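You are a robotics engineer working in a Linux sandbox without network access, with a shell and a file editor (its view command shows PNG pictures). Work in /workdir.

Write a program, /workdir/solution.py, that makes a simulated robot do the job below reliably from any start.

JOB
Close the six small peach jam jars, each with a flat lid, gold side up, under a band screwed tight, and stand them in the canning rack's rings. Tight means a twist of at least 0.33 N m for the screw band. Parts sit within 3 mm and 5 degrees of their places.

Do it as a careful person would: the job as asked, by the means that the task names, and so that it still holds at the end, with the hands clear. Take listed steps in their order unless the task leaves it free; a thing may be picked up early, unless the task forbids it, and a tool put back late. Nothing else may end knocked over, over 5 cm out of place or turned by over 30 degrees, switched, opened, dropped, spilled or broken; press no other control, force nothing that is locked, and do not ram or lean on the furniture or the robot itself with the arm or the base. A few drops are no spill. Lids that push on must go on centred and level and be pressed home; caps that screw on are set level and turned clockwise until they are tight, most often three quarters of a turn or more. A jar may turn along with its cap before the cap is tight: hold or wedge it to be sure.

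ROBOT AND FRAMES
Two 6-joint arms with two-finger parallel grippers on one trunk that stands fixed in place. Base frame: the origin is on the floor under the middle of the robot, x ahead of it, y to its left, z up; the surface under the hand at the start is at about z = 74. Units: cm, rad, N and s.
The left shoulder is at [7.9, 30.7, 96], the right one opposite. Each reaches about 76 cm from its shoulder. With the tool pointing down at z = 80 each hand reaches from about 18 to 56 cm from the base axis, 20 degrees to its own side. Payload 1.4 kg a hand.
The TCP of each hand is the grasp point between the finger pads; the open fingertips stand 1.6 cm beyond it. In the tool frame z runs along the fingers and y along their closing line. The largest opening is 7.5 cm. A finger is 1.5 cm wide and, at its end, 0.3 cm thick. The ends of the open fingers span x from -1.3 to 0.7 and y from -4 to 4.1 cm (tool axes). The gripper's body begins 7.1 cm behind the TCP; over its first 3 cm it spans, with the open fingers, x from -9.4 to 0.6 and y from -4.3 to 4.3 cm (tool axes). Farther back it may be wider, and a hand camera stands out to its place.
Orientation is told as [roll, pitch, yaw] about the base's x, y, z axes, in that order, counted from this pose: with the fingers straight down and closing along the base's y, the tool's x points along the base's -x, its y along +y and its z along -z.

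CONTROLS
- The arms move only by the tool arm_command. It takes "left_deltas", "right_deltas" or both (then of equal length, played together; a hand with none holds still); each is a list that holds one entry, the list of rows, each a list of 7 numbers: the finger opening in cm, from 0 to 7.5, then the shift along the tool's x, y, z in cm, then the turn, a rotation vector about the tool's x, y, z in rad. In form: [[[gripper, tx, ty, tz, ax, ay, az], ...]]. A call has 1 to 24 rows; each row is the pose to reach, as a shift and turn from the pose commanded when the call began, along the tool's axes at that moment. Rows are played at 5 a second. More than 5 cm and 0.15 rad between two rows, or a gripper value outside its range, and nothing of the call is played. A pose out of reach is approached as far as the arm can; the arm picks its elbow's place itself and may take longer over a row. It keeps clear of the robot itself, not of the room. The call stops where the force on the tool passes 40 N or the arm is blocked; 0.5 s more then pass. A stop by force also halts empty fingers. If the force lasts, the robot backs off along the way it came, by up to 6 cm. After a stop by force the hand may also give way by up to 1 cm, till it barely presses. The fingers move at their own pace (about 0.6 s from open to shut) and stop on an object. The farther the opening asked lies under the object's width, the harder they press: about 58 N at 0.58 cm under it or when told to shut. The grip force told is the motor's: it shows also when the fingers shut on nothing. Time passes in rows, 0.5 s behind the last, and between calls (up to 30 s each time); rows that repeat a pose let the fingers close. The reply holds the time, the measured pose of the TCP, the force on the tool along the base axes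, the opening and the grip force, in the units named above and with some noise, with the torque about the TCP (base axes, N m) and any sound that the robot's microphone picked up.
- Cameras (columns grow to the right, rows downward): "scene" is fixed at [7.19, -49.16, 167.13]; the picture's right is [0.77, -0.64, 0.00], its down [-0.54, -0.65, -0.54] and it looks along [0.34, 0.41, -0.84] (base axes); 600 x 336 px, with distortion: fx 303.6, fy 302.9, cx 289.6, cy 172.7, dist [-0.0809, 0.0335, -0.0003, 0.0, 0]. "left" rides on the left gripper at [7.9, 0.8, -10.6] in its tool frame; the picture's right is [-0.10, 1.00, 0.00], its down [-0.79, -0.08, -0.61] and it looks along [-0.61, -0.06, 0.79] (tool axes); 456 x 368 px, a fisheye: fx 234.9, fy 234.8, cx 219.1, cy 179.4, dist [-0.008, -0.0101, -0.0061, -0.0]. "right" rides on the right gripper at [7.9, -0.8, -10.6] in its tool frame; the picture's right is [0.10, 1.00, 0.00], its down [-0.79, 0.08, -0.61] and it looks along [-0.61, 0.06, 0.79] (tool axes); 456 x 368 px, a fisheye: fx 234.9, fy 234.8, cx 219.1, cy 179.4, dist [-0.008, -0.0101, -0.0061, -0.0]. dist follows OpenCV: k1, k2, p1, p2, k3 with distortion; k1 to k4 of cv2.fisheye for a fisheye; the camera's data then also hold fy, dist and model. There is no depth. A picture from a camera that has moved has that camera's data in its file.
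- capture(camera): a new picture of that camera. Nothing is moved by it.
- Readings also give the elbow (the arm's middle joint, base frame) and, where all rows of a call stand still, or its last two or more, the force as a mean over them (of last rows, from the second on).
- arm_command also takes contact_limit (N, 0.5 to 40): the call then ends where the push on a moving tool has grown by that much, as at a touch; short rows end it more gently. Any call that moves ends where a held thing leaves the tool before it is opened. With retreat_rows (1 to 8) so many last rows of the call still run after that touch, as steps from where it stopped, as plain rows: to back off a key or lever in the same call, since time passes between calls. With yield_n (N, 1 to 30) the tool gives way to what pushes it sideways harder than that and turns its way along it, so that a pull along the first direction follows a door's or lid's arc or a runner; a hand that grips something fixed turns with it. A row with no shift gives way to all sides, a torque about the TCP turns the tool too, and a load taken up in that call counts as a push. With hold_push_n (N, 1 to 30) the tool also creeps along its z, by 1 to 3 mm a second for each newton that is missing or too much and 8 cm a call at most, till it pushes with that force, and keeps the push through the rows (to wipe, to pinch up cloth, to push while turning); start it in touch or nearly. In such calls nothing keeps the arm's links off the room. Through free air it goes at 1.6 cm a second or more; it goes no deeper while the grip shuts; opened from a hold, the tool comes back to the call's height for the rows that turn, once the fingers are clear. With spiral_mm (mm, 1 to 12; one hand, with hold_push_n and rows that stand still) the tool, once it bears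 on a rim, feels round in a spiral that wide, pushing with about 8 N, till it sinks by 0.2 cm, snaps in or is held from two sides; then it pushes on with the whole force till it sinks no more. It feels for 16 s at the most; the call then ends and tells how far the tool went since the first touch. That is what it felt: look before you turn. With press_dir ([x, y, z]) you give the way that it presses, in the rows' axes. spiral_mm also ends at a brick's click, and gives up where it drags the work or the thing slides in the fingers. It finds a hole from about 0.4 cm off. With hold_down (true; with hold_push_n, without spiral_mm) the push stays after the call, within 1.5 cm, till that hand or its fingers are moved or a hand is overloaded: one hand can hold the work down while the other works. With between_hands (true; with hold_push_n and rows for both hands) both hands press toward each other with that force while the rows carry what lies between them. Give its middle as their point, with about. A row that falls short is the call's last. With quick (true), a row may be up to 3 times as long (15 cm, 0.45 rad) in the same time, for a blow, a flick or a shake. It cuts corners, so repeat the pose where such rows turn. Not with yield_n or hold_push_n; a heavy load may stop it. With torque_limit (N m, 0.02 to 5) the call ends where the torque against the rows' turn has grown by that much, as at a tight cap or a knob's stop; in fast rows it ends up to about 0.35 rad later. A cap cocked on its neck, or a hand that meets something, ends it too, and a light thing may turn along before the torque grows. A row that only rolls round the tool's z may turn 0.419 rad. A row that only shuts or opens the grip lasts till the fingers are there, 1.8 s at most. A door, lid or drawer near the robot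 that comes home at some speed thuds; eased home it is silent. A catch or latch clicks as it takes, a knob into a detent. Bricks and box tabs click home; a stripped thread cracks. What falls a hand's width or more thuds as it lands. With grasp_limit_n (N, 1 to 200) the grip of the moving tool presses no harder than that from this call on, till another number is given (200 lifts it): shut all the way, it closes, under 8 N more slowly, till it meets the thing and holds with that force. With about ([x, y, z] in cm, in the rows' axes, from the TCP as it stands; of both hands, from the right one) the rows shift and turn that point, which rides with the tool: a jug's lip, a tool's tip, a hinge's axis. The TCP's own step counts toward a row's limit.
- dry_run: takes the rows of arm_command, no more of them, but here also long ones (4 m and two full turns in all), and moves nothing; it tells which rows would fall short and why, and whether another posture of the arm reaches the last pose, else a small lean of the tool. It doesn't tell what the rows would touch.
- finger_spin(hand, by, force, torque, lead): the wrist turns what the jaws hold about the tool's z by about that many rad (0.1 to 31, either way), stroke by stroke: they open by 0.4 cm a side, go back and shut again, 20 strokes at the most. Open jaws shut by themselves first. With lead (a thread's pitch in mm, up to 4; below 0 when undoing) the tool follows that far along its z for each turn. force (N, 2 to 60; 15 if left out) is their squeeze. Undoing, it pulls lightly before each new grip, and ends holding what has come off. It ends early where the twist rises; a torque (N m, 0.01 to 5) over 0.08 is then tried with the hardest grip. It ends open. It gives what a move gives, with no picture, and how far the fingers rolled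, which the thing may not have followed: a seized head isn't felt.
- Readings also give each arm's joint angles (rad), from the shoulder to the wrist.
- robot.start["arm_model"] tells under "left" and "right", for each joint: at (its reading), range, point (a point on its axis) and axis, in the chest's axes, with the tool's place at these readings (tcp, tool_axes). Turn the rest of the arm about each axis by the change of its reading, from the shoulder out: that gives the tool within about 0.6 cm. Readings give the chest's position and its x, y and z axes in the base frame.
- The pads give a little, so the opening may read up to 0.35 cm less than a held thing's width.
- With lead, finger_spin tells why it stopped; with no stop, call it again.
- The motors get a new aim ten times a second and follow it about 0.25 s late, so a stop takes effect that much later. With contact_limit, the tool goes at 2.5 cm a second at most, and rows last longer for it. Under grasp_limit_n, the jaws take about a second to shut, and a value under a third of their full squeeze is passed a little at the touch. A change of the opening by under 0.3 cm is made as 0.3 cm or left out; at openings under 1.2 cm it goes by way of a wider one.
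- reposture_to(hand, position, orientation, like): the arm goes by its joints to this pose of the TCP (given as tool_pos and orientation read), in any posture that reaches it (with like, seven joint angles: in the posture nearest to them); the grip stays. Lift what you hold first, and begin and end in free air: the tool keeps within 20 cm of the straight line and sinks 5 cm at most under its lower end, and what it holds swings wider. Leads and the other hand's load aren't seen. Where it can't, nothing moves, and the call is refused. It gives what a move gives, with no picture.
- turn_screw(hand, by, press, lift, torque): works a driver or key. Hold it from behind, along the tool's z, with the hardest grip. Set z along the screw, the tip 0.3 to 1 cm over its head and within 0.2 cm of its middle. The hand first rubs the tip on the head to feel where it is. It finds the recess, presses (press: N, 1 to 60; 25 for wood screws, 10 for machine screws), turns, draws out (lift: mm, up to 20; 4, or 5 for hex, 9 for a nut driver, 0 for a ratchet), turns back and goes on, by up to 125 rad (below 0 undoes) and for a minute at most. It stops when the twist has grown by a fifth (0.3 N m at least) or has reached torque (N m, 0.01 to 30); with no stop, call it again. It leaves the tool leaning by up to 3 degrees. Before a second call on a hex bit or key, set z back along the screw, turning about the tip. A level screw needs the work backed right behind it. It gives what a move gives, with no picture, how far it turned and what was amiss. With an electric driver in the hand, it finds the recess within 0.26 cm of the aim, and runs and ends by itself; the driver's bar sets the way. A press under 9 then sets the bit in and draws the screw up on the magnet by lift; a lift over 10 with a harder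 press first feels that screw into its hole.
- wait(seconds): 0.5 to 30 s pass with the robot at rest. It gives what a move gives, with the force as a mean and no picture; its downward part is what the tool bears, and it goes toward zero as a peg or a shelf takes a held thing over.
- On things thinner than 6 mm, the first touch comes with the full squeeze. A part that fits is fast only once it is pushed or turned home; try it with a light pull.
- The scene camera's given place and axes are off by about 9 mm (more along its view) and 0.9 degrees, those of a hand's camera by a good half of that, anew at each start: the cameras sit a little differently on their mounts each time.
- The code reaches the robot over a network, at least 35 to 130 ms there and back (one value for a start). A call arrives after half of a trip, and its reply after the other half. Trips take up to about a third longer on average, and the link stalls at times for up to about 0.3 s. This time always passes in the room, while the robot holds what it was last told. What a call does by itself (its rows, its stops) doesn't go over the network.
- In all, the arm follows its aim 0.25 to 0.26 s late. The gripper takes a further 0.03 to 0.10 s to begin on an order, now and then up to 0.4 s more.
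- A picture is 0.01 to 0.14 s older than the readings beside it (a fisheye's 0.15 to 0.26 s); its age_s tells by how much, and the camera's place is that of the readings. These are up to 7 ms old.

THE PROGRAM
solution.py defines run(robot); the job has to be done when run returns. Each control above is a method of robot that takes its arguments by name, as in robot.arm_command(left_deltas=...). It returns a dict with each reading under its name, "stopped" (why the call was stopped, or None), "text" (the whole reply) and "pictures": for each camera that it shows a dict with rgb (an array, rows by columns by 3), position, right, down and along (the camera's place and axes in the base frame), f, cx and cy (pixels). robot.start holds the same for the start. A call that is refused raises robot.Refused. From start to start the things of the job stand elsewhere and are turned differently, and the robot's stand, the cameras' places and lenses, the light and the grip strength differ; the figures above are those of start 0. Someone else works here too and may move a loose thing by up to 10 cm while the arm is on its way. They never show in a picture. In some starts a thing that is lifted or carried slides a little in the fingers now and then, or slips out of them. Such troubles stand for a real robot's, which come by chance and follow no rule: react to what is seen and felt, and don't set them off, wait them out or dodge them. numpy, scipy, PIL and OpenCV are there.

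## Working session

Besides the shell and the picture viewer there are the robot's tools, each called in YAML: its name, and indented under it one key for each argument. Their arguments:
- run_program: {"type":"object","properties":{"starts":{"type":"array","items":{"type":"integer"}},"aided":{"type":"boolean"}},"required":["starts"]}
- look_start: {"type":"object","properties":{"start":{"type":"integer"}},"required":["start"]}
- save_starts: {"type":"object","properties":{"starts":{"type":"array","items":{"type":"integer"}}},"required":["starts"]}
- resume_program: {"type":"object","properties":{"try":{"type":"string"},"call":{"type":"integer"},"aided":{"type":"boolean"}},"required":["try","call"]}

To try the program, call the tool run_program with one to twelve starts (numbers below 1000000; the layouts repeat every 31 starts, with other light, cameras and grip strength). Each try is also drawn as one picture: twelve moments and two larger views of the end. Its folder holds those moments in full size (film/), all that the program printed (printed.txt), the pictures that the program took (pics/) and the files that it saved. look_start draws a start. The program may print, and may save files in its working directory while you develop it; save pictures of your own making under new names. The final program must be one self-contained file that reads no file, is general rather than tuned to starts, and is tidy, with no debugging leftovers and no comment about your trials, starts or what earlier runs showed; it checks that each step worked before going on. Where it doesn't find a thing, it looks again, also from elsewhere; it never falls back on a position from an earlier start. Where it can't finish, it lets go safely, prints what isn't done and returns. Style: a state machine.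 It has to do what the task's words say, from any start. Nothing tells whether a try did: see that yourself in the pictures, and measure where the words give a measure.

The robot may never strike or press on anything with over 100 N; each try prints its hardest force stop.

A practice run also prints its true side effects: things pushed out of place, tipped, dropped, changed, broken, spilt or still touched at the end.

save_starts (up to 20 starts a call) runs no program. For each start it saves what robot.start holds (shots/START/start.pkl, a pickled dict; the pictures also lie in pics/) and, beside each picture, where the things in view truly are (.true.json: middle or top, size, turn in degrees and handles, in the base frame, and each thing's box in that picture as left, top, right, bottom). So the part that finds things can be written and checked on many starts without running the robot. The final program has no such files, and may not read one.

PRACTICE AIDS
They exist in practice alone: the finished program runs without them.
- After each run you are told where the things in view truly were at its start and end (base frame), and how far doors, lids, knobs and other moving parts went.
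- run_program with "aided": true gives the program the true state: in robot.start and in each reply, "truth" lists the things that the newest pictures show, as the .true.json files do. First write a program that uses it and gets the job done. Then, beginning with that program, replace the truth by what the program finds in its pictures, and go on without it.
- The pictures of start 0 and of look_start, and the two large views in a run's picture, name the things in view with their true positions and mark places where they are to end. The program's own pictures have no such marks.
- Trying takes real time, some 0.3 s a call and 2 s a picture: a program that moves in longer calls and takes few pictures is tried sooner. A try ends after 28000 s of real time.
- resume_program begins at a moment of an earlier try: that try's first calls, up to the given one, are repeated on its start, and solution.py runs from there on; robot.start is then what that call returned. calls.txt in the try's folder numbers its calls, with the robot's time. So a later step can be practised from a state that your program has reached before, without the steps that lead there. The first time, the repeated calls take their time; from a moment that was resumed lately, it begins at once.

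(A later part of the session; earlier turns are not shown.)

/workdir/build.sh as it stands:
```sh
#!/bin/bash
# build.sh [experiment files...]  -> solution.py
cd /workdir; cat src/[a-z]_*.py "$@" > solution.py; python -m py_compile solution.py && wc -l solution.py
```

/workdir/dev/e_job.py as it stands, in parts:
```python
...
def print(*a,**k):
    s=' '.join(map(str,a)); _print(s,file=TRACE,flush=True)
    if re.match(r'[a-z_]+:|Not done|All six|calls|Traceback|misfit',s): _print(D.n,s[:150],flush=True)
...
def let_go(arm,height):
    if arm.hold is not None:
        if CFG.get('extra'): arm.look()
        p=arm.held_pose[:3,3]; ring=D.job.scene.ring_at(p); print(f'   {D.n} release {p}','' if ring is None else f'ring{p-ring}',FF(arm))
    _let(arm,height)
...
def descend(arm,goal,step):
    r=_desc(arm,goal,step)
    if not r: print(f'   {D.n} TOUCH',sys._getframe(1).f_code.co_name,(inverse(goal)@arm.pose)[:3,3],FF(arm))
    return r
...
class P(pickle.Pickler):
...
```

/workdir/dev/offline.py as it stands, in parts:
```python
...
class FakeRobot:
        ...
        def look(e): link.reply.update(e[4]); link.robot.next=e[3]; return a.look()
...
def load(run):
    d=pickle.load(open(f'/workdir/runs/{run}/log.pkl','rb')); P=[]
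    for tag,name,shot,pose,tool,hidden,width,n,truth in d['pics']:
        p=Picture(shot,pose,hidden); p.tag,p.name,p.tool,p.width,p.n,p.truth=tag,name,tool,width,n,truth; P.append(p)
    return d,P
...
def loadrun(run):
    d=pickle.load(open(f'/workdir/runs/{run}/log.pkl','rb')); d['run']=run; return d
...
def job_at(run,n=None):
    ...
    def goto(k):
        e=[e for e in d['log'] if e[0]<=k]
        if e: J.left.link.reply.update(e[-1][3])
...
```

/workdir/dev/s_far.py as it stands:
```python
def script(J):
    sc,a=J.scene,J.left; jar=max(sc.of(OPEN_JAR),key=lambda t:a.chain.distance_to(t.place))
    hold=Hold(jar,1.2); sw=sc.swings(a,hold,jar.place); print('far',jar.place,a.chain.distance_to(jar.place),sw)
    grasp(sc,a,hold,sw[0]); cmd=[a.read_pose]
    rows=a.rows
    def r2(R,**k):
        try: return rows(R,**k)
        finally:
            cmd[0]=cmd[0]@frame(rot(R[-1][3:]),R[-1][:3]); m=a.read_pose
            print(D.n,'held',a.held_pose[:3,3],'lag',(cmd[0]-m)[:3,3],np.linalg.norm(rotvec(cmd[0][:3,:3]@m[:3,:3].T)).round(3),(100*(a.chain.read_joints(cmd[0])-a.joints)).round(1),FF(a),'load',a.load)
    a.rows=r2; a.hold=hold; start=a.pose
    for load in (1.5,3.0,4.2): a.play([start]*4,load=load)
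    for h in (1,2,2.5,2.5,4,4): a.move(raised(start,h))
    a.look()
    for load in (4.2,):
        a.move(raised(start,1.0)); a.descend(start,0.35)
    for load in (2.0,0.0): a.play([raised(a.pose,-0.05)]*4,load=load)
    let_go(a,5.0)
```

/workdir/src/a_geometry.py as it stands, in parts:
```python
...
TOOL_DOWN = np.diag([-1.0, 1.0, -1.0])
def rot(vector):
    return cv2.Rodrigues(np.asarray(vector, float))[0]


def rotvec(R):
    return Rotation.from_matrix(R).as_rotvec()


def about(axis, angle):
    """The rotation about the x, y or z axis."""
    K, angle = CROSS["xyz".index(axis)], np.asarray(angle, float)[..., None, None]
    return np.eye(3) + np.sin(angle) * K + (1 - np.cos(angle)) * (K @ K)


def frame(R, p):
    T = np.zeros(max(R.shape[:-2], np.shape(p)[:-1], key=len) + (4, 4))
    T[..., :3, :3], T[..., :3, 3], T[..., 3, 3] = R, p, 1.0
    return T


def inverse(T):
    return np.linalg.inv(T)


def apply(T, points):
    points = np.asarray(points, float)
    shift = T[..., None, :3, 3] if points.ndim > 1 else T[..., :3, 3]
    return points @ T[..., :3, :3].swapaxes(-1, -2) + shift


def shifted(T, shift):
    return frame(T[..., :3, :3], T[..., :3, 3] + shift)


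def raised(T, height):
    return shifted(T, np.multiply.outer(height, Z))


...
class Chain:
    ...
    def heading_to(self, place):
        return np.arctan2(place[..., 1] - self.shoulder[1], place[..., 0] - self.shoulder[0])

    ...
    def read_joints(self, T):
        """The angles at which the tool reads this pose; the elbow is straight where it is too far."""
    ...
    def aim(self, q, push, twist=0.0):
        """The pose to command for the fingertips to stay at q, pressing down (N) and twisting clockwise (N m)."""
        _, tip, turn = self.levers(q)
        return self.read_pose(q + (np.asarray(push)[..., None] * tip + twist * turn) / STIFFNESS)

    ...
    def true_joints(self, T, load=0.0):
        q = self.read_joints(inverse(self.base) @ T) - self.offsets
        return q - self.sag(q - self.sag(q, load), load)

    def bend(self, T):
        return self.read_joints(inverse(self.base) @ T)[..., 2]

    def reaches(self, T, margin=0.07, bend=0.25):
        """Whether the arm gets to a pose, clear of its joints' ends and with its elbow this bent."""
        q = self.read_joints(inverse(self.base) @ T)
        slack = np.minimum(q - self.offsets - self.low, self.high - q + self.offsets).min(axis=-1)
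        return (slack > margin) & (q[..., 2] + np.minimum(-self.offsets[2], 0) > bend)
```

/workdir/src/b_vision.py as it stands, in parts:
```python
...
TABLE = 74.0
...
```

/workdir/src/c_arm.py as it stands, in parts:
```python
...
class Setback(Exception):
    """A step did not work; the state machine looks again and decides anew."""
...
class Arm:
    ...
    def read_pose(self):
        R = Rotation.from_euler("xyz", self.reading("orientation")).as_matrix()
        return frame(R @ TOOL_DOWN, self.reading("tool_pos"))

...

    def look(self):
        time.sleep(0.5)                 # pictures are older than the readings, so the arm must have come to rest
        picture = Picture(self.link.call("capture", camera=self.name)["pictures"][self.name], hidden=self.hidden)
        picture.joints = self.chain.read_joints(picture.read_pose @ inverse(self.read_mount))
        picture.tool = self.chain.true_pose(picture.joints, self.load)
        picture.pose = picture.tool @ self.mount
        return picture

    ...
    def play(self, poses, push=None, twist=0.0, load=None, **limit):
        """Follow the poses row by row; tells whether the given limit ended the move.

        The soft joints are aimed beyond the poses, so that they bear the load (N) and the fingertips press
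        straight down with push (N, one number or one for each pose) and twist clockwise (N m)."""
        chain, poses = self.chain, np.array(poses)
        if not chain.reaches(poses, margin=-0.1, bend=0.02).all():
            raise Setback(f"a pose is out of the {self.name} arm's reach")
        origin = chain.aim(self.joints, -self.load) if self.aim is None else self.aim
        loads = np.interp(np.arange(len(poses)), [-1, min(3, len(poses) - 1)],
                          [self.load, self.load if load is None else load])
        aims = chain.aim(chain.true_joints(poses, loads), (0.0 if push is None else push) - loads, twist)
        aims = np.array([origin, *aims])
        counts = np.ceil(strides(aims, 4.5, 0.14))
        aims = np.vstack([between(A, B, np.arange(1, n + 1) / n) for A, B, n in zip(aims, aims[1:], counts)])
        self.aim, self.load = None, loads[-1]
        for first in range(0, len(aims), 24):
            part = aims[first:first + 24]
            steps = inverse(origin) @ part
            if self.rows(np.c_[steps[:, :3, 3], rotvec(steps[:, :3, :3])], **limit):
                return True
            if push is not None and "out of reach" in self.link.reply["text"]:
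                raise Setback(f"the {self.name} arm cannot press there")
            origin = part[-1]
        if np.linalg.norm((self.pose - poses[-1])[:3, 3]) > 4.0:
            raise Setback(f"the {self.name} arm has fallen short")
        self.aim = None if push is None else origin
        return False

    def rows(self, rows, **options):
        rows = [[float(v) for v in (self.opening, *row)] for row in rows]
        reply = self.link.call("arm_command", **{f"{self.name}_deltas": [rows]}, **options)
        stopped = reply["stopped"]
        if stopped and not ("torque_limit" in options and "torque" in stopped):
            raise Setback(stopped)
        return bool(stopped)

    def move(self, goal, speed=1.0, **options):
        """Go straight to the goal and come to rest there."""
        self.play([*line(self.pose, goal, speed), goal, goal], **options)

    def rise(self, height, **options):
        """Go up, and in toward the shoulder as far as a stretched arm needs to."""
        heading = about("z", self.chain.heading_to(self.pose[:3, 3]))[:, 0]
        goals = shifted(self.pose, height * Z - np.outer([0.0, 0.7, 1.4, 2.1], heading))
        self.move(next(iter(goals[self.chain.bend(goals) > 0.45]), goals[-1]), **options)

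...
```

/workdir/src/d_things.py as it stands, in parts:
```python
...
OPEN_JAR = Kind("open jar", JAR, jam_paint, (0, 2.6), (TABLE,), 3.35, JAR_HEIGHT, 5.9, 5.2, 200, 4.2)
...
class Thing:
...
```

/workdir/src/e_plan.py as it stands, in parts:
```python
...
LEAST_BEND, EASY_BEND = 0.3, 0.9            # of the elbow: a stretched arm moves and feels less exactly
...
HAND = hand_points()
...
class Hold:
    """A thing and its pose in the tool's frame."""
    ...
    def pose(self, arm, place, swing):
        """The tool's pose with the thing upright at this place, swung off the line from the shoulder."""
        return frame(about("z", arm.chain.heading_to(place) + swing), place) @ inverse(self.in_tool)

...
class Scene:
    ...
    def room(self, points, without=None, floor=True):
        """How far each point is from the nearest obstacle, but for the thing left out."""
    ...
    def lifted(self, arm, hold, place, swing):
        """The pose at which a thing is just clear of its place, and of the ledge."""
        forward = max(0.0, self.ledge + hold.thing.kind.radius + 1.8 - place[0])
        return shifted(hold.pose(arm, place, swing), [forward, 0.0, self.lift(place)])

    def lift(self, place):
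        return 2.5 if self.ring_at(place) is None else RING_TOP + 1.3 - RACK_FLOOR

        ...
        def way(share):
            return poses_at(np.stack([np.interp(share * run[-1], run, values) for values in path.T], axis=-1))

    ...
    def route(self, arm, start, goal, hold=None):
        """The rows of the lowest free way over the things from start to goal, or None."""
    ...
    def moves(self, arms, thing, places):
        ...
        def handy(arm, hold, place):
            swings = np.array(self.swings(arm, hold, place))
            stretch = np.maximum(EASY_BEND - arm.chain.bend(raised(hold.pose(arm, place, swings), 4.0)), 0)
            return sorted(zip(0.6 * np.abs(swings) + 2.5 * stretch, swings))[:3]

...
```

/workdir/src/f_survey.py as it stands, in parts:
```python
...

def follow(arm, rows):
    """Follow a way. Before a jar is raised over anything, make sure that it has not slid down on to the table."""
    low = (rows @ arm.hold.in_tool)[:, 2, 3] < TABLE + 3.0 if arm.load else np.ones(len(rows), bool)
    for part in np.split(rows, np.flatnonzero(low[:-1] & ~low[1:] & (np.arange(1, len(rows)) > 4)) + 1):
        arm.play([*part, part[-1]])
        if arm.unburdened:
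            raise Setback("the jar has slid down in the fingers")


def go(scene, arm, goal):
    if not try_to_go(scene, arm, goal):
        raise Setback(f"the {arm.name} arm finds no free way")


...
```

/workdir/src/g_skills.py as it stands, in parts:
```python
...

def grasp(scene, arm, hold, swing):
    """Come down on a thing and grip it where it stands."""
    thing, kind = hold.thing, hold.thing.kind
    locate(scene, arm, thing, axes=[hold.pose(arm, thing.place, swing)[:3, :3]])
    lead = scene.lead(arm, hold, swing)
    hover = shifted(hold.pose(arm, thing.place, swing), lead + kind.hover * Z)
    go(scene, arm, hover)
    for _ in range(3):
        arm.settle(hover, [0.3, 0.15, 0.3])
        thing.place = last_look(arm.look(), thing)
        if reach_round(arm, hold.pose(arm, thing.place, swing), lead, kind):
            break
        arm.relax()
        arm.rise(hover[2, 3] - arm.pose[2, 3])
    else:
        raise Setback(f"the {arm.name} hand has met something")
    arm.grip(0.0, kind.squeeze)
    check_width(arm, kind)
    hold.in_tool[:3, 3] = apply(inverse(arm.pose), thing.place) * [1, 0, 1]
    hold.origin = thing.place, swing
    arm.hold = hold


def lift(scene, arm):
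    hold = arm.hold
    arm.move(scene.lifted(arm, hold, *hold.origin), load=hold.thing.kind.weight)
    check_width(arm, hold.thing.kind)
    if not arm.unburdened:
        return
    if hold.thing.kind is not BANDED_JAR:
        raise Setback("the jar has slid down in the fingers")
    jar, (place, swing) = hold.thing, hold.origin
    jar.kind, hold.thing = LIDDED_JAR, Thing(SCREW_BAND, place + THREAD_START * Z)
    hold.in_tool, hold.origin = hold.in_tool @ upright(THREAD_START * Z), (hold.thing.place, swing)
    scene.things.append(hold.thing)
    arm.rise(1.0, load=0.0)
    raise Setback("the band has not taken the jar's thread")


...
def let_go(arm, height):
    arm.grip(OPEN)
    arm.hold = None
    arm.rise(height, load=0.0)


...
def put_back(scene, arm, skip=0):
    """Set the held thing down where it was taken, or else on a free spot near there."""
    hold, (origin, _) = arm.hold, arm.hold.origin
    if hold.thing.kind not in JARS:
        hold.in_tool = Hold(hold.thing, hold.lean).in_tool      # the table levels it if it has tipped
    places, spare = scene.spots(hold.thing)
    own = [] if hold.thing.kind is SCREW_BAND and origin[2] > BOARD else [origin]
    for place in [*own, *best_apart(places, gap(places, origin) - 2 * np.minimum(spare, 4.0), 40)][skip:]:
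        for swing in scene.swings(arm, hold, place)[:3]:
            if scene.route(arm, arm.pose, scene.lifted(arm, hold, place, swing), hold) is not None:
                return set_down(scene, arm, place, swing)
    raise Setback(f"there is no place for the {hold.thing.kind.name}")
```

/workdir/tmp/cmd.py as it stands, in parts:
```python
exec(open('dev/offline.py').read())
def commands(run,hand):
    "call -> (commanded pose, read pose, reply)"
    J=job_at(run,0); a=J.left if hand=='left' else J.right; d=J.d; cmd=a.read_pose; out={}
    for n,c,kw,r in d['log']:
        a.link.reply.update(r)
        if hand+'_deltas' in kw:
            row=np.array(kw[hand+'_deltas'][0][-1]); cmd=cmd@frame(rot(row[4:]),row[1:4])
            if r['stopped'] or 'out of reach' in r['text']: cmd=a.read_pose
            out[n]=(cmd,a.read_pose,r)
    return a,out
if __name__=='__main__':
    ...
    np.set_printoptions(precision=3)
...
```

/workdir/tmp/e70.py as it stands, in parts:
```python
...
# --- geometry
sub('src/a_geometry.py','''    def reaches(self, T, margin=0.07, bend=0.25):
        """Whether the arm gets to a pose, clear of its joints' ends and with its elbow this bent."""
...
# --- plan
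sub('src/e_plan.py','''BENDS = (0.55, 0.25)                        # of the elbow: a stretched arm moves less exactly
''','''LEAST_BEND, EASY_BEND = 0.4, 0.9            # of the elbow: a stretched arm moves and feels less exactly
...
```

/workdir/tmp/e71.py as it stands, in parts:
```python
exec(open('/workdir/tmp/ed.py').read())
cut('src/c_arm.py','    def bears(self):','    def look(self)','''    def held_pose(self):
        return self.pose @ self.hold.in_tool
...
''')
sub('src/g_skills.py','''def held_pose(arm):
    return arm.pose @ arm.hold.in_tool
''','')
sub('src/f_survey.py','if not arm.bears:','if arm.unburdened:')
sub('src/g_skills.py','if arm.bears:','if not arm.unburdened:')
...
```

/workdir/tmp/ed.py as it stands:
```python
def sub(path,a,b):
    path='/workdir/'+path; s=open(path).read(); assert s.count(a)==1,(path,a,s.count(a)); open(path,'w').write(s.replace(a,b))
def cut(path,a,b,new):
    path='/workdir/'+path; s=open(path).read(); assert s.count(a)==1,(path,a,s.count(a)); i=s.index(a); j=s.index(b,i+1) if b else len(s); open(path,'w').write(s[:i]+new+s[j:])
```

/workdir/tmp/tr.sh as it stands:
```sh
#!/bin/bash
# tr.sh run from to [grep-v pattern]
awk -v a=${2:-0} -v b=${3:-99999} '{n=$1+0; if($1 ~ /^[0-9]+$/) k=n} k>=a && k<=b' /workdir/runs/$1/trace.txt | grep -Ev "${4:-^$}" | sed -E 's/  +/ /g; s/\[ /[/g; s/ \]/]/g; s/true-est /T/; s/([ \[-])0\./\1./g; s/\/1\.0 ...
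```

```bash
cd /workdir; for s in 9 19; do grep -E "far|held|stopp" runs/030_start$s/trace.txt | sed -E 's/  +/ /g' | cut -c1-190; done
```

```text
far [68.87 58.34 74. ] 68.95172516697704 [np.float64(-0.25), np.float64(-0.5)]
52 held [68.83 58.36 73.88] lag [0.63 0.18 1.8 ] 0.056 [-0.2 -1.1 -0.6 -3.7 -0.1 -0.4] F[-0.8 -0.9 -2.4] M[ 0.07 -0.02 0.03] w6.62 load 1.5
53 held [68.86 58.26 73.85] lag [1.14 0.43 3.67] 0.112 [-0.2 -2.2 -1.4 -7.3 -0.6 -0.9] F[-0.7 0.1 -4.1] M[ 0.02 0.01 -0.01] w6.62 load 3.0
54 held [69.03 58.15 73.77] lag [1.39 0.78 5.25] 0.147 [ 0.3 -3.3 -2.5 -8.5 -1.1 -0.7] F[-4.5 -1.3 -2.5] M[0.01 0. 0.02] w6.62 load 4.2
 [55] stopped: stopped in row 6 (left hand): the arm was blocked; the commanded pose is now the measured one
55 held [68.67 58.3 73.55] lag [1.43 0.73 6.43] 0.158 [ 0.3 -5.7 -1.7 -8.3 -1.6 -0.3] F[-1.5 -0.9 0.6] M[-0.07 -0.01 0.01] w6.62 load 4.2
once: stopped in row 6 (left hand): the arm was blocked; the commanded pose is now the measured one
57 held [68.63 58.34 73.59] lag [1.47 0.68 6.4 ] 0.159 [ 0.2 -5.6 -1.7 -8.3 -1.4 -0.4] F[1.2 0. 0. ] M[0.01 0.01 0. ] w7.51 load 4.2
far [77.56 36.62 74. ] 71.85777313909043 [np.float64(-0.5)]
57 held [77.51 36.44 73.88] lag [0.65 0.05 1.85] 0.049 [ 0. -1.1 -1.7 -2. -0.8 -0.2] F[-5.8 -1.4 0. ] M[0.07 0.03 0.07] w6.6 load 1.5
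58 held [77.52 36.47 73.91] lag [1.19 0.03 3.7 ] 0.102 [ 0. -2.5 -2.2 -5. -1.8 -0.5] F[-6.9 -0.6 -2.2] M[0.04 0.02 0. ] w6.6 load 3.0
59 held [77.6 36.3 74.05] lag [1.56 0.19 5.08] 0.131 [ 0.2 -2.8 -4.9 -5.1 -2.1 -0.4] F[ 4.6 0.7 -3.8] M[ 0. 0.13 -0.03] w6.6 load 4.2
60 held [77.44 36.42 74.74] lag [1.56 0.17 5.25] 0.136 [ 0.1 -3.4 -3.9 -6. -2. -0.4] F[-1.6 -0.4 -5. ] M[ 0.08 0.02 -0.02] w6.6 load 4.2
61 held [77.2 36.35 75.12] lag [1.71 0.21 6.08] 0.152 [ 0.1 -4.4 -4.2 -6.3 -1.9 -0.5] F[ 0.3 -0.2 -4.8] M[ 0.04 0.02 -0.03] w6.6 load 4.2
62 held [77.53 36.53 76.77] lag [1.6 0.1 5.8] 0.153 [ 0. -3.7 -4.1 -6.9 -2.1 -0.5] F[ 0.1 0.7 -4.4] M[0.05 0.03 0.03] w6.6 load 4.2
63 held [77.63 36.45 76.86] lag [1.53 0.09 5.36] 0.147 [ 0.1 -3.1 -4.2 -6.8 -2.4 -0.6] F[ 1.4 0.7 -4.4] M[0.01 0.08 0.03] w6.6 load 4.2
64 held [77.33 36.38 77.49] lag [1.61 0.13 5.78] 0.151 [ 0.3 -2.6 -6.5 -5.5 -2.9 -0.5] F[-1.5 -0.3 -4.3] M[-0.01 0.02 0.02] w6.6 load 4.2
65 held [77.96 36.51 79.04] lag [1.27 0.05 4.69] 0.13 [ 0.1 -2.2 -4.4 -5.8 -2.3 -0.5] F[-2.6 -0.8 -4.3] M[0.04 0. 0.02] w6.6 load 4.2
67 held [77.17 36.36 74.75] lag [1.69 0.12 4.8 ] 0.137 [-0. -2. -5. -6.6 -1.7 -0.2] F[-1.5 -0.6 -3. ] M[0.01 0.01 0.06] w6.6 load 4.2
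68 held [77.6 36.38 74.7 ] lag [1.63 0.17 4.64] 0.134 [ 0. -1.8 -4.9 -6.5 -1.5 -0.4] F[-2.5 -0.8 -2.7] M[ 0.04 0.04 -0.03] w6.6 load 4.2
69 held [77.66 36.4 74.37] lag [1.53 0.2 4.46] 0.129 [ 0.1 -2.1 -4. -6.5 -1.6 -0.5] F[-0.1 0. -4.4] M[0.03 0.05 0.02] w6.6 load 4.2
70 held [77.52 36.41 73.92] lag [1.52 0.21 4.45] 0.132 [ 0.1 -2.6 -2.9 -7.2 -1.7 -0.8] F[-2. -0.6 -4.2] M[ 0. 0.04 -0.01] w6.6 load 4.2
71 held [77.61 36.49 73.9 ] lag [0.66 0.11 1.72] 0.05 [ 0.1 -0.4 -2.8 -1.4 -0.9 -0.7] F[-0.3 -0.4 -1.7] M[0.06 0.01 0.02] w6.6 load 2.0
72 held [77.69 36.54 73.93] lag [-0.28 -0.02 -0.76] 0.022 [ 0.1 1.1 -1.1 2.5 -0.2 -0.7] F[-0.5 0.5 0.9] M[ 0.02 -0.1 0.01] w6.6 load 0.0
74 held [77.51 36.49 73.81] lag [-0.17 0.03 -0.64] 0.011 [ 0.1 1.1 -0.6 0.8 -0.2 -0.4] F[-1.8 -0.3 -0.3] M[0.02 0.01 0. ] w7.5 load 0.0
```

```bash
cd /workdir && cat > tmp/t70.py <<'EOF'
exec(open('dev/offline.py').read())
J=job_at('029_start9',100); a=J.left; ch=a.chain
for lean in (0,0.3,0.45,0.6,0.75,0.9,1.05,1.2):
    out=[]
    for r in range(40,78,3):
        t=Thing(OPEN_JAR,np.array([6+r,30.,74])); T=raised(Hold(t,lean).pose(a,t.place,0.0),2.5)
        if ch.reaches(T): q=ch.true_joints(T,4.2); out.append(f'{r}:{np.linalg.norm((ch.aim(q,-4.2)-ch.read_pose(q))[:3,3]):.1f}/{ch.bend(T):.1f}')
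    print(lean,' '.join(out))
# lifts in the logs: predicted give, rise
import os
L=[]
for run in sorted(os.listdir('runs')):
    if run[:3] not in('028','029'): continue
    for l in open(f'runs/{run}/trace.txt'):
        pass
EOF
python3 tmp/t70.py; cat tmp/t64.py | head -30
```

```text
0 40:1.2/1.1 43:1.3/0.9 46:1.5/0.5
0.3 40:1.9/1.5 43:2.0/1.4 46:2.2/1.2 49:2.3/1.0 52:2.4/0.7
0.45 40:2.4/1.7 43:2.5/1.6 46:2.7/1.4 49:2.8/1.3 52:2.9/1.0 55:3.1/0.8 58:3.2/0.4
0.6 40:2.9/1.9 43:3.0/1.8 46:3.1/1.6 49:3.3/1.5 52:3.4/1.3 55:3.6/1.1 58:3.8/0.9 61:3.9/0.6
0.75 40:3.3/2.1 43:3.4/2.0 46:3.6/1.8 49:3.7/1.7 52:3.9/1.5 55:4.1/1.4 58:4.2/1.2 61:4.4/0.9 64:4.6/0.6
0.9 40:3.6/2.3 43:3.8/2.1 46:3.9/2.0 49:4.1/1.9 52:4.2/1.7 55:4.4/1.6 58:4.6/1.4 61:4.8/1.2 64:5.0/1.0 67:5.2/0.7
1.05 40:3.8/2.4 43:4.0/2.3 46:4.1/2.1 49:4.3/2.0 52:4.5/1.9 55:4.7/1.7 58:4.9/1.6 61:5.1/1.4 64:5.3/1.2 67:5.6/1.0 70:5.8/0.7
1.2 40:3.8/2.5 43:4.0/2.4 46:4.2/2.2 49:4.4/2.1 52:4.6/2.0 55:4.8/1.8 58:5.1/1.7 61:5.3/1.5 64:5.5/1.3 67:5.8/1.1 70:6.1/0.9 73:6.3/0.6
exec(open('dev/offline.py').read())
def rp(r,h): return frame(Rotation.from_euler('xyz',r[h+'_orientation']).as_matrix()@TOOL_DOWN,r[h+'_tool_pos'])
R=[]
for r in sorted(glob.glob('runs/02[89]_start*')):
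    d=loadrun(r[5:]); L=d['log']
    for a,b in zip(L,L[1:]):
        for h in('left','right'):
            if 'grasp_limit_n' in a[2] and h+'_deltas' in a[2] and a[2][h+'_deltas'][0][0][0]==0 and h+'_deltas' in b[2] and a[3][h+'_gripper_force']>45:
                row=np.array(b[2][h+'_deltas'][0][-1]); A,B=rp(a[3],h),rp(b[3],h); C=A@frame(rot(row[4:]),row[1:4])
                R.append((np.linalg.norm((C-A)[:3,3]),np.linalg.norm((C-B)[:3,3]),np.linalg.norm(rotvec(C[:3,:3]@B[:3,:3].T)),np.arccos(-A[2,2]),(B-A)[2,3],r[5:],b[0],(b[3]['stopped'] or '')[28:52]))
for x in sorted(R)[::-1][:24]: print('cmd %.1f lag %.1f %.3f lean %.2f rose %.1f'%x[:5],*x[5:])
```

```bash
cd /workdir && cat > tmp/txt.py <<'EOF'
exec(open('dev/offline.py').read())
run,lo,hi=sys.argv[1],int(sys.argv[2]),int(sys.argv[3]); d=loadrun(run)
for n,c,kw,r in d['log']:
    if lo<=n<=hi:
        h='left' if 'left_deltas' in kw else 'right'; rows=kw[h+'_deltas'][0]
        print(n,h[0],len(rows),np.array(rows[-1]),r[h+'_tool_pos'],r[h+'_contact_force'],r[h+'_finger_gap'],[l[:130] for l in r['text'].split('\n') if not l.startswith(('left_','right_','chest','time','left joints','right joints','hardest press'))] or '')
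EOF
python3 tmp/txt.py 029_start9 296 306; cat > tmp/t71.py <<'EOF'
exec(open('dev/offline.py').read())
import os,re,collections
C=collections.Counter()
for run in sorted(os.listdir('runs')):
    if run[:3] not in('028','029'): continue
    d=loadrun(run); first=min(k for k,v in d['chk'].items() if v[0]=='survey'); out=[]
    for n,c,kw,r in d['log']:
        m=re.search(r'(left|right) hand out of reach.*?\(row \d+: (.*?);(.*?)\)',r['text'])
        if m and n>first: out.append(f"{n}{m[1][0]}:{m[2][:22]}|{m[3][10:17]}")
    print(run,len(out),out[:5])
EOF
python3 tmp/t71.py
```

```text
296 l 6 [ 0.    0.92 -0.14  0.33  0.    0.02  0.01] [28.85, -28.74, 85.77] [-0.9, 1.9, -4.8] 6.59 
297 l 6 [ 0.    0.74 -0.01  0.59 -0.   -0.    0.  ] [28.83, -28.88, 85.0] [-0.6, 0.4, -3.9] 6.59 
298 l 6 [ 0.    0.86  0.05  0.52  0.01 -0.   -0.  ] [28.87, -28.96, 84.24] [-0.5, -0.2, -2.2] 6.59 
299 l 4 [ 0.    0.38  0.02  0.03  0.    0.01 -0.  ] [28.89, -29.01, 84.21] [-0.4, 1.4, -2.6] 6.59 
300 l 4 [ 0.    0.63  0.03  0.14 -0.    0.02 -0.  ] [28.88, -29.05, 84.17] [-0.4, 1.0, -1.9] 6.59 
301 l 6 [ 0.    0.84  0.06  0.25 -0.    0.02 -0.  ] [28.83, -29.04, 84.12] [-0.1, 3.0, -2.2] 6.59 
302 l 6 [ 0.    4.84  0.1   0.55 -0.    0.13 -0.  ] [28.78, -28.96, 83.92] [1.1, -0.4, 3.9] 6.59 
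304 l 2 [7.5 0.  0.  0.  0.  0.  0. ] [28.85, -29.01, 84.09] [0.1, -0.1, -0.5] 7.51 ["left hand out of reach, approached as far as the arm can: row 1 (row 1: the arm can't take that pose from this posture; short by 0"]
305 l 10 [ 7.5  -3.96 -0.16 -3.35 -0.   -0.    0.  ] [28.19, -27.2, 85.54] [-0.4, -0.9, -0.5] 7.51 
306 l 2 [7.5 0.  0.  0.  0.  0.  0. ] [28.19, -27.2, 85.55] [0.5, 0.4, 0.2] 7.51 
028_start10 0 []
028_start11 0 []
028_start13 0 []
028_start14 0 []
028_start18 0 []
028_start3 0 []
028_start4 0 []
028_start6 0 []
028_start7 3 ['587r:the arm would meet the|0.3 cm ', '590r:the arm would meet the|0.8 cm ', '835r:the arm would meet the|0.4 cm ']
028_start8 0 []
029_start0 0 []
029_start1 0 []
029_start10 0 []
029_start12 0 []
029_start13 0 []
029_start15 0 []
029_start16 0 []
029_start17 0 []
029_start18 0 []
029_start19 0 []
029_start7 1 ['626l:joint 4 at its end (1 |1.2 cm ']
029_start9 1 ["304l:the arm can't take tha|0.0 cm "]
```

```bash
cd /workdir && cat > tmp/t72.py <<'EOF'
exec(open('dev/offline.py').read())
import os
def rp(r,h): return frame(Rotation.from_euler('xyz',r[h+'_orientation']).as_matrix()@TOOL_DOWN,r[h+'_tool_pos'])
R=[]
for run in sorted(os.listdir('runs')):
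  if run[:3] not in('028','029','030'): continue
  J=job_at(run,0); d=J.d
  for a in J.arms:
    h=a.name; st=pickle.load(open(f"cache/{run.split('start')[1]}.pkl",'rb'))['start']; cmd=rp(st,h); cmd[2,3]=96; cmd[:3,:3]=TOOL_DOWN; prev=cmd; valid=True
    for n,c,kw,r in d['log']:
        if h+'_deltas' not in kw: continue
        row=np.array(kw[h+'_deltas'][0][-1]); cmd=cmd@frame(rot(row[4:]),row[1:4]); m=rp(r,h)
        blocked='blocked' in (r['stopped'] or '')
        if valid: R.append((np.linalg.norm((cmd-m)[:3,3]),np.linalg.norm(rotvec(cmd[:3,:3]@m[:3,:3].T)),np.linalg.norm((m-prev)[:3,3]),np.linalg.norm(row[1:4]),run,h,n,blocked,np.abs(a.chain.read_joints(cmd)-a.chain.read_joints(m)).max()))
        if r['stopped'] or 'out of reach' in r['text']: valid=False
        prev=m
for x in sorted(R)[::-1][:25]: print('lag %.1f %.3f moved %.1f of %.1f'%x[:4],*x[4:8],'%.3f'%x[8])
EOF
python3 tmp/t72.py
```

```text
lag 19.3 0.439 moved 5.0 of 21.3 029_start18 left 618 False 0.421
lag 17.9 1.605 moved 16.3 of 26.1 029_start7 left 626 False 0.895
lag 11.2 0.228 moved 0.6 of 8.8 029_start19 left 1048 True 0.165
lag 9.2 0.182 moved 1.0 of 8.1 028_start3 left 1029 False 0.186
lag 8.8 0.077 moved 0.7 of 0.6 029_start16 right 149 False 0.201
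lag 8.7 0.093 moved 0.2 of 3.0 029_start16 right 147 False 0.162
lag 8.7 0.238 moved 4.9 of 1.9 028_start10 left 425 False 0.260
lag 8.6 0.044 moved 1.4 of 0.5 029_start16 right 148 False 0.215
lag 7.9 0.168 moved 1.5 of 7.9 029_start1 left 1439 False 0.150
lag 7.8 0.051 moved 0.3 of 0.6 029_start19 right 158 False 0.315
lag 7.8 0.053 moved 0.1 of 1.8 029_start19 right 156 False 0.302
lag 7.6 0.024 moved 0.7 of 0.5 029_start19 right 157 False 0.305
lag 7.6 0.161 moved 0.4 of 1.2 030_start19 left 61 False 0.075
lag 7.4 0.152 moved 1.3 of 6.7 029_start19 left 651 False 0.109
lag 7.3 0.160 moved 2.0 of 8.0 029_start0 left 827 False 0.111
lag 7.3 0.162 moved 1.7 of 1.4 030_start19 left 62 False 0.080
lag 7.3 0.160 moved 0.7 of 1.1 030_start19 left 64 False 0.064
lag 7.0 0.154 moved 2.2 of 7.4 029_start19 left 210 False 0.063
lag 6.9 0.156 moved 0.1 of 0.4 030_start19 left 63 False 0.079
lag 6.9 0.144 moved 1.5 of 5.6 029_start19 left 855 False 0.134
lag 6.9 0.098 moved 0.1 of 2.6 028_start6 right 151 False 0.134
lag 6.8 0.009 moved 0.6 of 0.7 029_start19 right 110 False 0.164
lag 6.8 0.146 moved 0.7 of 0.9 030_start19 left 60 False 0.074
lag 6.8 0.157 moved 0.6 of 5.2 029_start1 left 954 False 0.066
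lag 6.8 0.083 moved 0.4 of 0.5 028_start6 right 153 False 0.146
```

```bash
cd /workdir && python3 - <<'EOF'
exec(open('tmp/ed.py').read())
sub('dev/s_far.py','''    for load in (1.5,3.0,4.2): a.play([start]*4,load=load)
    for h in (1,2,2.5,2.5,4,4): a.move(raised(start,h))
    a.look()
    for load in (4.2,):
        a.move(raised(start,1.0)); a.descend(start,0.35)
''','''    inward=-about("z",a.chain.heading_to(jar.place))[:,0]
    goal=shifted(start,6*inward+2.5*Z); a.move(goal,load=4.2); a.look()
    a.move(goal); a.move(raised(goal,1)); a.move(raised(goal,2)); a.move(raised(goal,4)); a.move(shifted(goal,2*Z-3*inward)); a.move(shifted(goal,3*Z-3*inward)); a.move(shifted(goal,5*Z-3*inward))
    a.look(); start=shifted(start,6*inward)
    a.move(raised(start,1.0)); a.descend(start,0.35)
''')
sub('dev/s_far.py','    let_go(a,5.0)','    a.rows=rows; let_go(a,5.0)')
EOF
./build.sh dev/e_job.py
```

```text
2220 solution.py
```

run_program:
  starts: [9]
  aided: true

```text
start 9: the program ran to its end; ended at 120 s after 61 calls; force stops 0; side effects: none; picture: runs/031_start9/film.png
truly, at the start (base frame, cm): canning rack middle [50.4, 9.1, 75.6], turned -91.0 degrees; small peach jam jar middle [46.2, 53.7, 78.9], turned 160.0 degrees; flat jam lid middle [47.3, -13.7, 76.0], turned 178.0 degrees; small peach jam jar middle [43.6, 42.7, 78.9], turned -171.0 degrees; flat jam lid middle [47.0, -23.7, 76.0], turned 178.0 degrees; small peach jam jar middle [48.2, 32.6, 78.9], turned 177.0 degrees; flat jam lid middle [46.6, -33.6, 76.0], turned 178.0 degrees; small peach jam jar middle [70.9, 57.5, 78.9], turned 153.0 degrees; flat jam lid middle [57.3, -14.0, 76.0], turned 178.0 degrees; small peach jam jar middle [57.1, 44.9, 78.9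], turned -96.0 degrees; flat jam lid middle [56.9, -24.0, 76.0], turned 178.0 degrees; small peach jam jar middle [33.3, 13.0, 78.9], turned -115.0 degrees; flat jam lid middle [56.6, -34.0, 76.0], turned 178.0 degrees; screw band middle [28.0, -14.3, 74.8], turned -142.0 degrees; screw band middle [33.3, 27.9, 74.8], turned 178.0 degrees; screw band middle [33.0, 0.6, 74.8], turned -133.0 degrees
truly, at the end (base frame, cm): canning rack middle [50.4, 9.1, 75.6], turned -91.0 degrees; small peach jam jar middle [43.9, 53.2, 78.9], turned 151.0 degrees; flat jam lid middle [47.3, -13.7, 76.0], turned 178.0 degrees; small peach jam jar middle [43.6, 42.7, 78.9], turned -171.0 degrees; flat jam lid middle [47.0, -23.7, 76.0], turned 178.0 degrees; small peach jam jar middle [48.2, 32.6, 78.9], turned 177.0 degrees; flat jam lid middle [46.6, -33.6, 76.0], turned 178.0 degrees; small peach jam jar middle [69.0, 56.9, 78.9], turned 152.0 degrees; flat jam lid middle [57.3, -14.0, 76.0], turned 178.0 degrees; small peach jam jar middle [57.1, 44.9, 78.9], turned -96.0 degrees; flat jam lid middle [56.9, -24.0, 76.0], turned 178.0 degrees; small peach jam jar middle [33.3, 13.0, 78.9], turned -115.0 degrees; flat jam lid middle [56.6, -34.0, 76.0], turned 178.0 degrees; screw band middle [33.3, 27.9, 74.8], turned 178.0 degrees; screw band middle [33.0, 0.6, 74.8], turned -133.0 degrees; screw band middle [28.8, 37.7, 74.8], turned 176.0 degrees
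56 once: stopped in row 6 (left hand): the arm was blocked (hand on something outside); the commanded pose is now the measured one
58 recover: stopped in row 16 (left hand): the arm was blocked; the commanded pose is now the measured one
tion.py", line 1545, in let_go
    arm.rise(height, load=0.0)
    ~~~~~~~~^^^^^^^^^^^^^^^^^^
  File "solution.py", line 615, in rise
    self.move(next(iter(goals[self.chain.bend(goals) > 0.45]), goals[-1]), **options)
    ~~~~~~~~~^^^^^^^^^^^^^^^^^^^^^^^^^^^^^^^^^^^^^^^^^^^^^^^^^^^^^^^^^^^^^^^^^^^^^^^^
  File "solution.py", line 609, in move
    self.play([*line(self.pose, goal, speed), goal, goal], **options)
    ~~~~~~~~~^^^^^^^^^^^^^^^^^^^^^^^^^^^^^^^^^^^^^^^^^^^^^^^^^^^^^^^^
  File "solution.py", line 589, in play
    if self.rows(np.c_[steps[:, :3, 3], rotvec(steps[:, :3, :3])], **limit):
       ~~~~~~~~~^^^^^^^^^^^^^^^^^^^^^^^^^^^^^^^^^^^^^^^^^^^^^^^^^^^^^^^^^^^
  File "<string>", line 10, in r2
  File "solution.py", line 549, in held_pose
    return self.pose @ self.hold.in_tool
                       ^^^^^^^^^^^^^^^^^
AttributeError: 'NoneType' object has no attribute 'in_tool'

61 calls 61 setbacks 2 cpu 4
```

```bash
cd /workdir && for s in 9; do grep -E "far|held|stopp" runs/031_start$s/trace.txt | sed -E 's/  +/ /g' | cut -c1-190; done
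```

```text
far [68.85 58.32 74. ] 68.92599391528172 [np.float64(-0.25), np.float64(-0.5)]
53 held [63.78 55.99 75.85] lag [1.16 0.65 5.4 ] 0.139 [ 0.2 -5.2 -1.3 -7.3 -0.9 -0.1] F[ 2.3 0.5 -5.7] M[ 0.01 -0.1 -0.04] w6.62 load 4.2
55 held [63.46 55.91 76.26] lag [1.15 0.69 5.38] 0.136 [ 0.3 -5.3 -1.5 -6.9 -0.9 -0. ] F[ 2.1 0. -5.8] M[ 0.01 -0.08 -0.03] w6.62 load 4.2
 [56] stopped: stopped in row 6 (left hand): the arm was blocked (hand on something outside); the commanded pose is now the measured one
56 held [62.08 55.12 74.88] lag [1.86 1.18 7.85] 0.21 [ 0.5 -7.2 -2.2 -11.7 -1.1 0.4] F[ 0.9 -0.3 -4.6] M[ 0.01 -0.06 0.07] w6.62 load 4.2
once: stopped in row 6 (left hand): the arm was blocked (hand on something outside); the commanded pose is now the measured one
57 held [61.09 54.56 74.53] lag [ 2.28 1.43 10.29] 0.259 [ 0.5 -10.5 -2.8 -12.7 -1. 0.5] F[ 2.2 0.9 -4.8] M[ 0.03 -0.13 -0.01] w6.62 load 4.2
 [58] stopped: stopped in row 16 (left hand): the arm was blocked; the commanded pose is now the measured one
58 held [66.77 57.55 74. ] lag [ 2.89 1.62 14.48] 0.372 [ 0.6 -11. -5.5 -20.8 -2.1 0.4] F[-0.7 -0.7 -1. ] M[-0.04 0.02 0.01] w6.64 load 4.2
recover: stopped in row 16 (left hand): the arm was blocked; the commanded pose is now the measured one
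60 held [67.93 58.13 75.48] lag [ 2.18 1.27 12.93] 0.316 [ 0.6 -10.5 -4.6 -16.5 -2.2 0.2] F[0. 0.8 0. ] M[-0.01 0.03 -0.03] w7.51 load 4.2
```

```bash
cd /workdir && cat > tmp/t73.py <<'EOF'
exec(open('dev/offline.py').read())
J=job_at('031_start9',50); a=J.left; sc=J.scene
d=J.d
jars=[Thing(OPEN_JAR,apply(d['M'],p)) for p in ([46.2,53.7,74],[57.1,44.9,74],[43.6,42.7,74])]; sc.things=jars
for n in (52,53,55,56,57):
    J.goto(n); a.load=4.2; T=a.pose; P=apply(T,HAND); r=sc.room(P); k=r.argmin(); print(n,T[:3,3],r[k].round(2),HAND[k],P[k])
EOF
python3 tmp/t73.py; python3 tmp/txt.py 031_start9 52 60;  python3 tmp/txt.py 030_start9 52 56
```

```text
52 [68.15 58.22 80.68] 1.52 [  9.7   2.2 -10.8] [54.41 58.03 75.52]
53 [63.08 55.83 83.01] -0.28 [  9.7   2.2 -13.7] [46.73 55.21 78.64]
55 [62.81 55.77 83.42] -0.58 [  9.7   2.2 -13.7] [46.43 55.16 79.17]
56 [61.91 55.22 82.07] -1.89 [  9.7   2.2 -13.7] [45.29 54.51 78.95]
57 [61.23 54.83 81.71] -2.76 [  9.7   2.2 -13.7] [44.49 54.08 79.31]
52 l 2 [0. 0. 0. 0. 0. 0. 0.] [69.13, 58.34, 83.64] [0.0, -0.1, 0.2] 6.62 
53 l 11 [ 0.   -6.25 -1.08 -6.13 -0.01 -0.15  0.05] [63.94, 55.87, 85.87] [2.3, 0.5, -5.7] 6.62 
55 l 4 [ 0.   -0.34  0.05 -0.32  0.    0.01 -0.  ] [63.68, 55.82, 86.27] [2.1, 0.0, -5.8] 6.62 
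56 l 6 [ 0.   -1.    0.09 -0.17 -0.    0.   -0.  ] [62.92, 55.34, 84.82] [0.9, -0.3, -4.6] 6.62 ['stops so far: 1', 'stopped in row 6 (left hand): the arm was blocked (hand on something outside); the commanded pose is now the measured one']
57 l 7 [ 0.   -1.97  0.06 -0.47 -0.   -0.    0.  ] [62.32, 54.99, 84.39] [2.2, 0.9, -4.8] 6.62 ['stops so far: 1']
58 l 16 [ 0.   -4.52  2.45  6.15 -0.02 -0.12  0.04] [68.01, 57.95, 84.01] [-0.7, -0.7, -1.0] 6.64 ['stops so far: 2', 'stopped in row 16 (left hand): the arm was blocked; the commanded pose is now the measured one']
60 l 2 [7.5 0.  0.  0.  0.  0.  0. ] [68.72, 58.3, 85.56] [0.0, 0.8, 0.0] 7.51 ['stops so far: 2']
52 l 4 [ 0.   -2.12  0.24  0.09 -0.   -0.05  0.02] [68.94, 58.35, 83.69] [-0.8, -0.9, -2.4] 6.62 
53 l 4 [ 0.   -2.01  0.13  0.16 -0.   -0.05  0.02] [69.01, 58.25, 83.75] [-0.7, 0.1, -4.1] 6.62 
54 l 4 [ 0.   -1.61  0.22  0.13 -0.   -0.04  0.02] [69.14, 58.08, 83.75] [-4.5, -1.3, -2.5] 6.62 
55 l 6 [ 0.   -0.93  0.27 -0.24  0.    0.01 -0.  ] [68.96, 58.31, 83.53] [-1.5, -0.9, 0.6] 6.62 ['stops so far: 1', 'stopped in row 6 (left hand): the arm was blocked; the commanded pose is now the measured one']
```

```bash
cd /workdir && python3 - <<'EOF'
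exec(open('tmp/ed.py').read())
sub('src/a_geometry.py','''    def bend(self, T):''','''    def give(self, T, load):
        """How far the soft joints let the hand sink under a load at this pose."""
        q = self.read_joints(inverse(self.base) @ T)
        return np.linalg.norm((self.aim(q, -load) - self.read_pose(q))[..., :3, 3], axis=-1)

    def bend(self, T):''')
sub('src/c_arm.py','''        self.move(next(iter(goals[self.chain.bend(goals) > 0.45]), goals[-1]), **options)
''','''        goal = next(iter(goals[self.chain.bend(goals) > 0.45]), goals[-1])
        for _ in range(3):
            self.move(goal)
            if self.pose[2, 3] > goal[2, 3] - 1.0:
                break
''')
sub('src/c_arm.py','def rise(self, height, **options):','def rise(self, height):')
sub('src/c_arm.py','[:3, 3]) > 4.0:\n            raise Setback(f"the {self.name} arm has fallen short")','[:3, 3]) > (4.0 if "out of reach" in self.link.reply["text"] else 7.0):\n            raise Setback(f"the {self.name} arm has fallen short")')
sub('src/c_arm.py','''    def look(self):''','''    def can_halt(self, poses, hold):
        """Whether the arm can stand still with this load: the robot takes too long a lag for a blockage."""
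        return self.chain.give(poses, hold.thing.kind.weight) < 4.6

    def look(self):''')
cut('src/f_survey.py','def follow(arm, rows):','def go(scene','''def follow(arm, rows):
    """Follow a way. Before a jar is raised over anything, make sure that it has not slid down on to the table."""
    load, halts = 0.0 if arm.hold is None else arm.hold.thing.kind.weight, []
    if load:
        low = (rows @ arm.hold.in_tool)[:, 2, 3] < TABLE + 3.0
        halts = [n + 1 for n in np.flatnonzero(low[:-1] & ~low[1:] & arm.can_halt(rows[:-1], arm.hold)) if n > 3]
    for part in np.split(rows, halts):
        arm.play([*part, part[-1]], load=load)
        if arm.unburdened:
            raise Setback("the jar has slid down in the fingers")


''')
sub('src/g_skills.py','''    arm.rise(1.0, load=0.0)
''','''    arm.load = 0.0
''')
sub('src/g_skills.py','''    grasp(scene, arm, hold, swing)
    lift(scene, arm)
''','''    """Grip a thing and lift it; a jar at arm's length is lifted only as it is carried off."""
    grasp(scene, arm, hold, swing)
    if arm.can_halt(arm.pose, hold):
        lift(scene, arm)
''')
sub('src/g_skills.py','''    arm.hold = None
    arm.rise(height, load=0.0)''','''    arm.hold, arm.load = None, 0.0
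    arm.rise(height)''')
sub('src/g_skills.py','''            if scene.route(arm, arm.pose, scene.lifted(arm, hold, place, swing), hold) is not None:
''','''            goal = scene.lifted(arm, hold, place, swing)
            if arm.can_halt(goal, hold) and scene.route(arm, arm.pose, goal, hold) is not None:
''')
sub('src/e_plan.py','''            stretch = np.maximum(EASY_BEND - arm.chain.bend(raised(hold.pose(arm, place, swings), 4.0)), 0)
            return sorted(zip(0.6 * np.abs(swings) + 2.5 * stretch, swings))[:3]''','''            poses = raised(hold.pose(arm, place, swings), 4.0)
            stretch = np.maximum(EASY_BEND - arm.chain.bend(poses), 0)
            return sorted(zip(0.6 * np.abs(swings) + 2.5 * stretch + 0.5 * ~arm.can_halt(poses, hold), swings))[:3]''')
EOF
tmp/tr.sh 029_start12 370 480 | cut -c1-140; python3 tmp/txt.py 029_start12 402 410; python3 tmp/jumps.py 029_start12 | head -20
```

```text
 371 jam [.05 .02 .] T[.02 -.01 -.1] t1
 376 grip_jar_body F[-1. -.6 -.2] M[-.02 -.07 .] w6.29
 [379] stopped: stopped in row 3 (right hand): the torque grew by the amount asked; the commanded pose is now the measured one
 384 twist_band True [33.33 -26.38 85.29] F[-.4 -.6 -3.5] M[.04 .06 .13] w7.1
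 396 release [27.73 -10.25 73.8] F[-.9 -.2 -.9] M[-.07 -.04 .] w7.1
398 STAND_IN_RACK right closed jar [27.73 -10.25 73.95] lean .60 .25 > [52.96 -.55 74.55] .0
 400 locate BAND_ON_JAR d[-.11 .22 -.06] s0.89 T[-.08 -.22 .06]
 402 last_loo BAND_ON_JAR d[.02 -.12 .09] s0.91 T[-.1 -.1 -.03]
 406 grasp [27.69 -10.17 74.03] F[.9 .6 .8] M[.11 -.02 -.03] w7.22
 [407] stopped: stopped in row 7 (right hand): the held thing left the tool; the commanded pose is now the measured one
stand_in_rack: stopped in row 7 (right hand): the held thing left the tool; the commanded pose is now the measured one
407 RECOVER 
 408 release [29.32 -8.62 77.84] F[.8 .3 .2] M[-.03 -.01 .] w0.0
413 SURVEY 
 {'open jar': 4, 'closed jar': 1, 'lid': 4, 'band': 4} ledge 16.0
403 r 4 [ 7.5   0.29  0.01  0.08 -0.   -0.    0.  ] [28.68, -8.06, 86.58] [0.1, -0.4, 0.7] 7.5 
404 r 6 [7.5  0.55 0.04 0.77 0.   0.   0.  ] [28.64, -8.03, 85.66] [0.2, -0.8, 0.6] 7.5 
405 r 8 [7.5  3.35 0.1  0.34 0.01 0.01 0.  ] [27.24, -10.16, 83.28] [0.4, -0.3, -0.1] 7.5 
406 r 2 [0. 0. 0. 0. 0. 0. 0.] [27.28, -10.2, 83.29] [0.9, 0.6, 0.8] 7.22 
407 r 7 [ 0.   -3.82 -0.62 -2.3   0.01 -0.09 -0.01] [28.56, -9.13, 87.18] [0.8, 0.3, 0.2] 0.0 ['stopped in row 7 (right hand): the held thing left the tool; the commanded pose is now the measured one']
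409 r 2 [7.5 0.  0.  0.  0.  0.  0. ] [28.53, -9.12, 87.16] [0.6, -0.5, -0.5] 7.5 
410 r 4 [ 7.5   2.65  0.66 -0.04 -0.02  0.09  0.02] [27.1, -10.36, 85.8] [0.8, 0.1, 0.2] 7.5 
029_start12
   101 shift let_go  jam jar [27.18 -2.84 78.9 ] t 0 tool [27.03 -2.67 81.68] 6.57
   162 start_thread lift  jam jar [25.78 -3.66 80.8 ] t 2 tool [25.53 -3.58 86.96] 7.19
   200 stand_in_rack locate  jam jar [24.99 -3.76 78.9 ] t 0 tool [24.21 -3.26 93.19] 7.5
   237 stand_in_rack let_go  jam jar [52.58  9.37 79.4 ] t 1 tool [52.16  9.48 83.66] 7.19
   308 shift let_go  jam jar [ 28.14 -10.04  78.9 ] t 0 tool [ 28.05 -10.63  81.24] 6.6
   361 start_thread lift  jam jar [ 27.34 -10.74  80.8 ] t 0 tool [ 27.15 -10.34  86.89] 7.1
   408 recover let_go  jam lid [36.87 -2.26 77.6 ] t 86 tool [28.38 -9.69 86.7 ] 0.0
   408 recover let_go  jam jar [33.8  -5.99 77.3 ] t 86 tool [28.38 -9.69 86.7 ] 0.0
   408 recover let_go rew band [36.68 -2.47 77.6 ] t 86 tool [28.38 -9.69 86.7 ] 0.0
   531 shift let_go  jam lid [37.38 -3.26 77.6 ] t 86 tool [28.21 -9.83 81.68] 6.57
   531 shift let_go  jam jar [35.72 -7.87 77.4 ] t 86 tool [28.21 -9.83 81.68] 6.57
   531 shift let_go rew band [37.19 -3.66 77.6 ] t 86 tool [28.21 -9.83 81.68] 6.57
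   636 screw_tight let_go  jam jar [ 26.94 -10.05  78.9 ] t 1 tool [ 26.63 -10.41  84.58] 7.19
   655 stand_in_rack set_down ing rack [53.14  1.87 75.6 ] t 0 tool [53.54 -1.21 89.19] 7.16
   655 stand_in_rack set_down  jam jar [55.15 12.69 79.4 ] t 0 tool [53.54 -1.21 89.19] 7.16
   655 stand_in_rack set_down  jam lid [43.29 -3.71 77.6 ] t 87 tool [53.54 -1.21 89.19] 7.16
   655 stand_in_rack set_down  jam jar [43.83 -8.61 77.3 ] t 87 tool [53.54 -1.21 89.19] 7.16
   655 stand_in_rack set_down rew band [43.39 -4.11 77.6 ] t 87 tool [53.54 -1.21 89.19] 7.16
   663 recover let_go  jam lid [39.99 -4.14 77.6 ] t 87 tool [ 26.48 -10.43  83.29] 7.16
```

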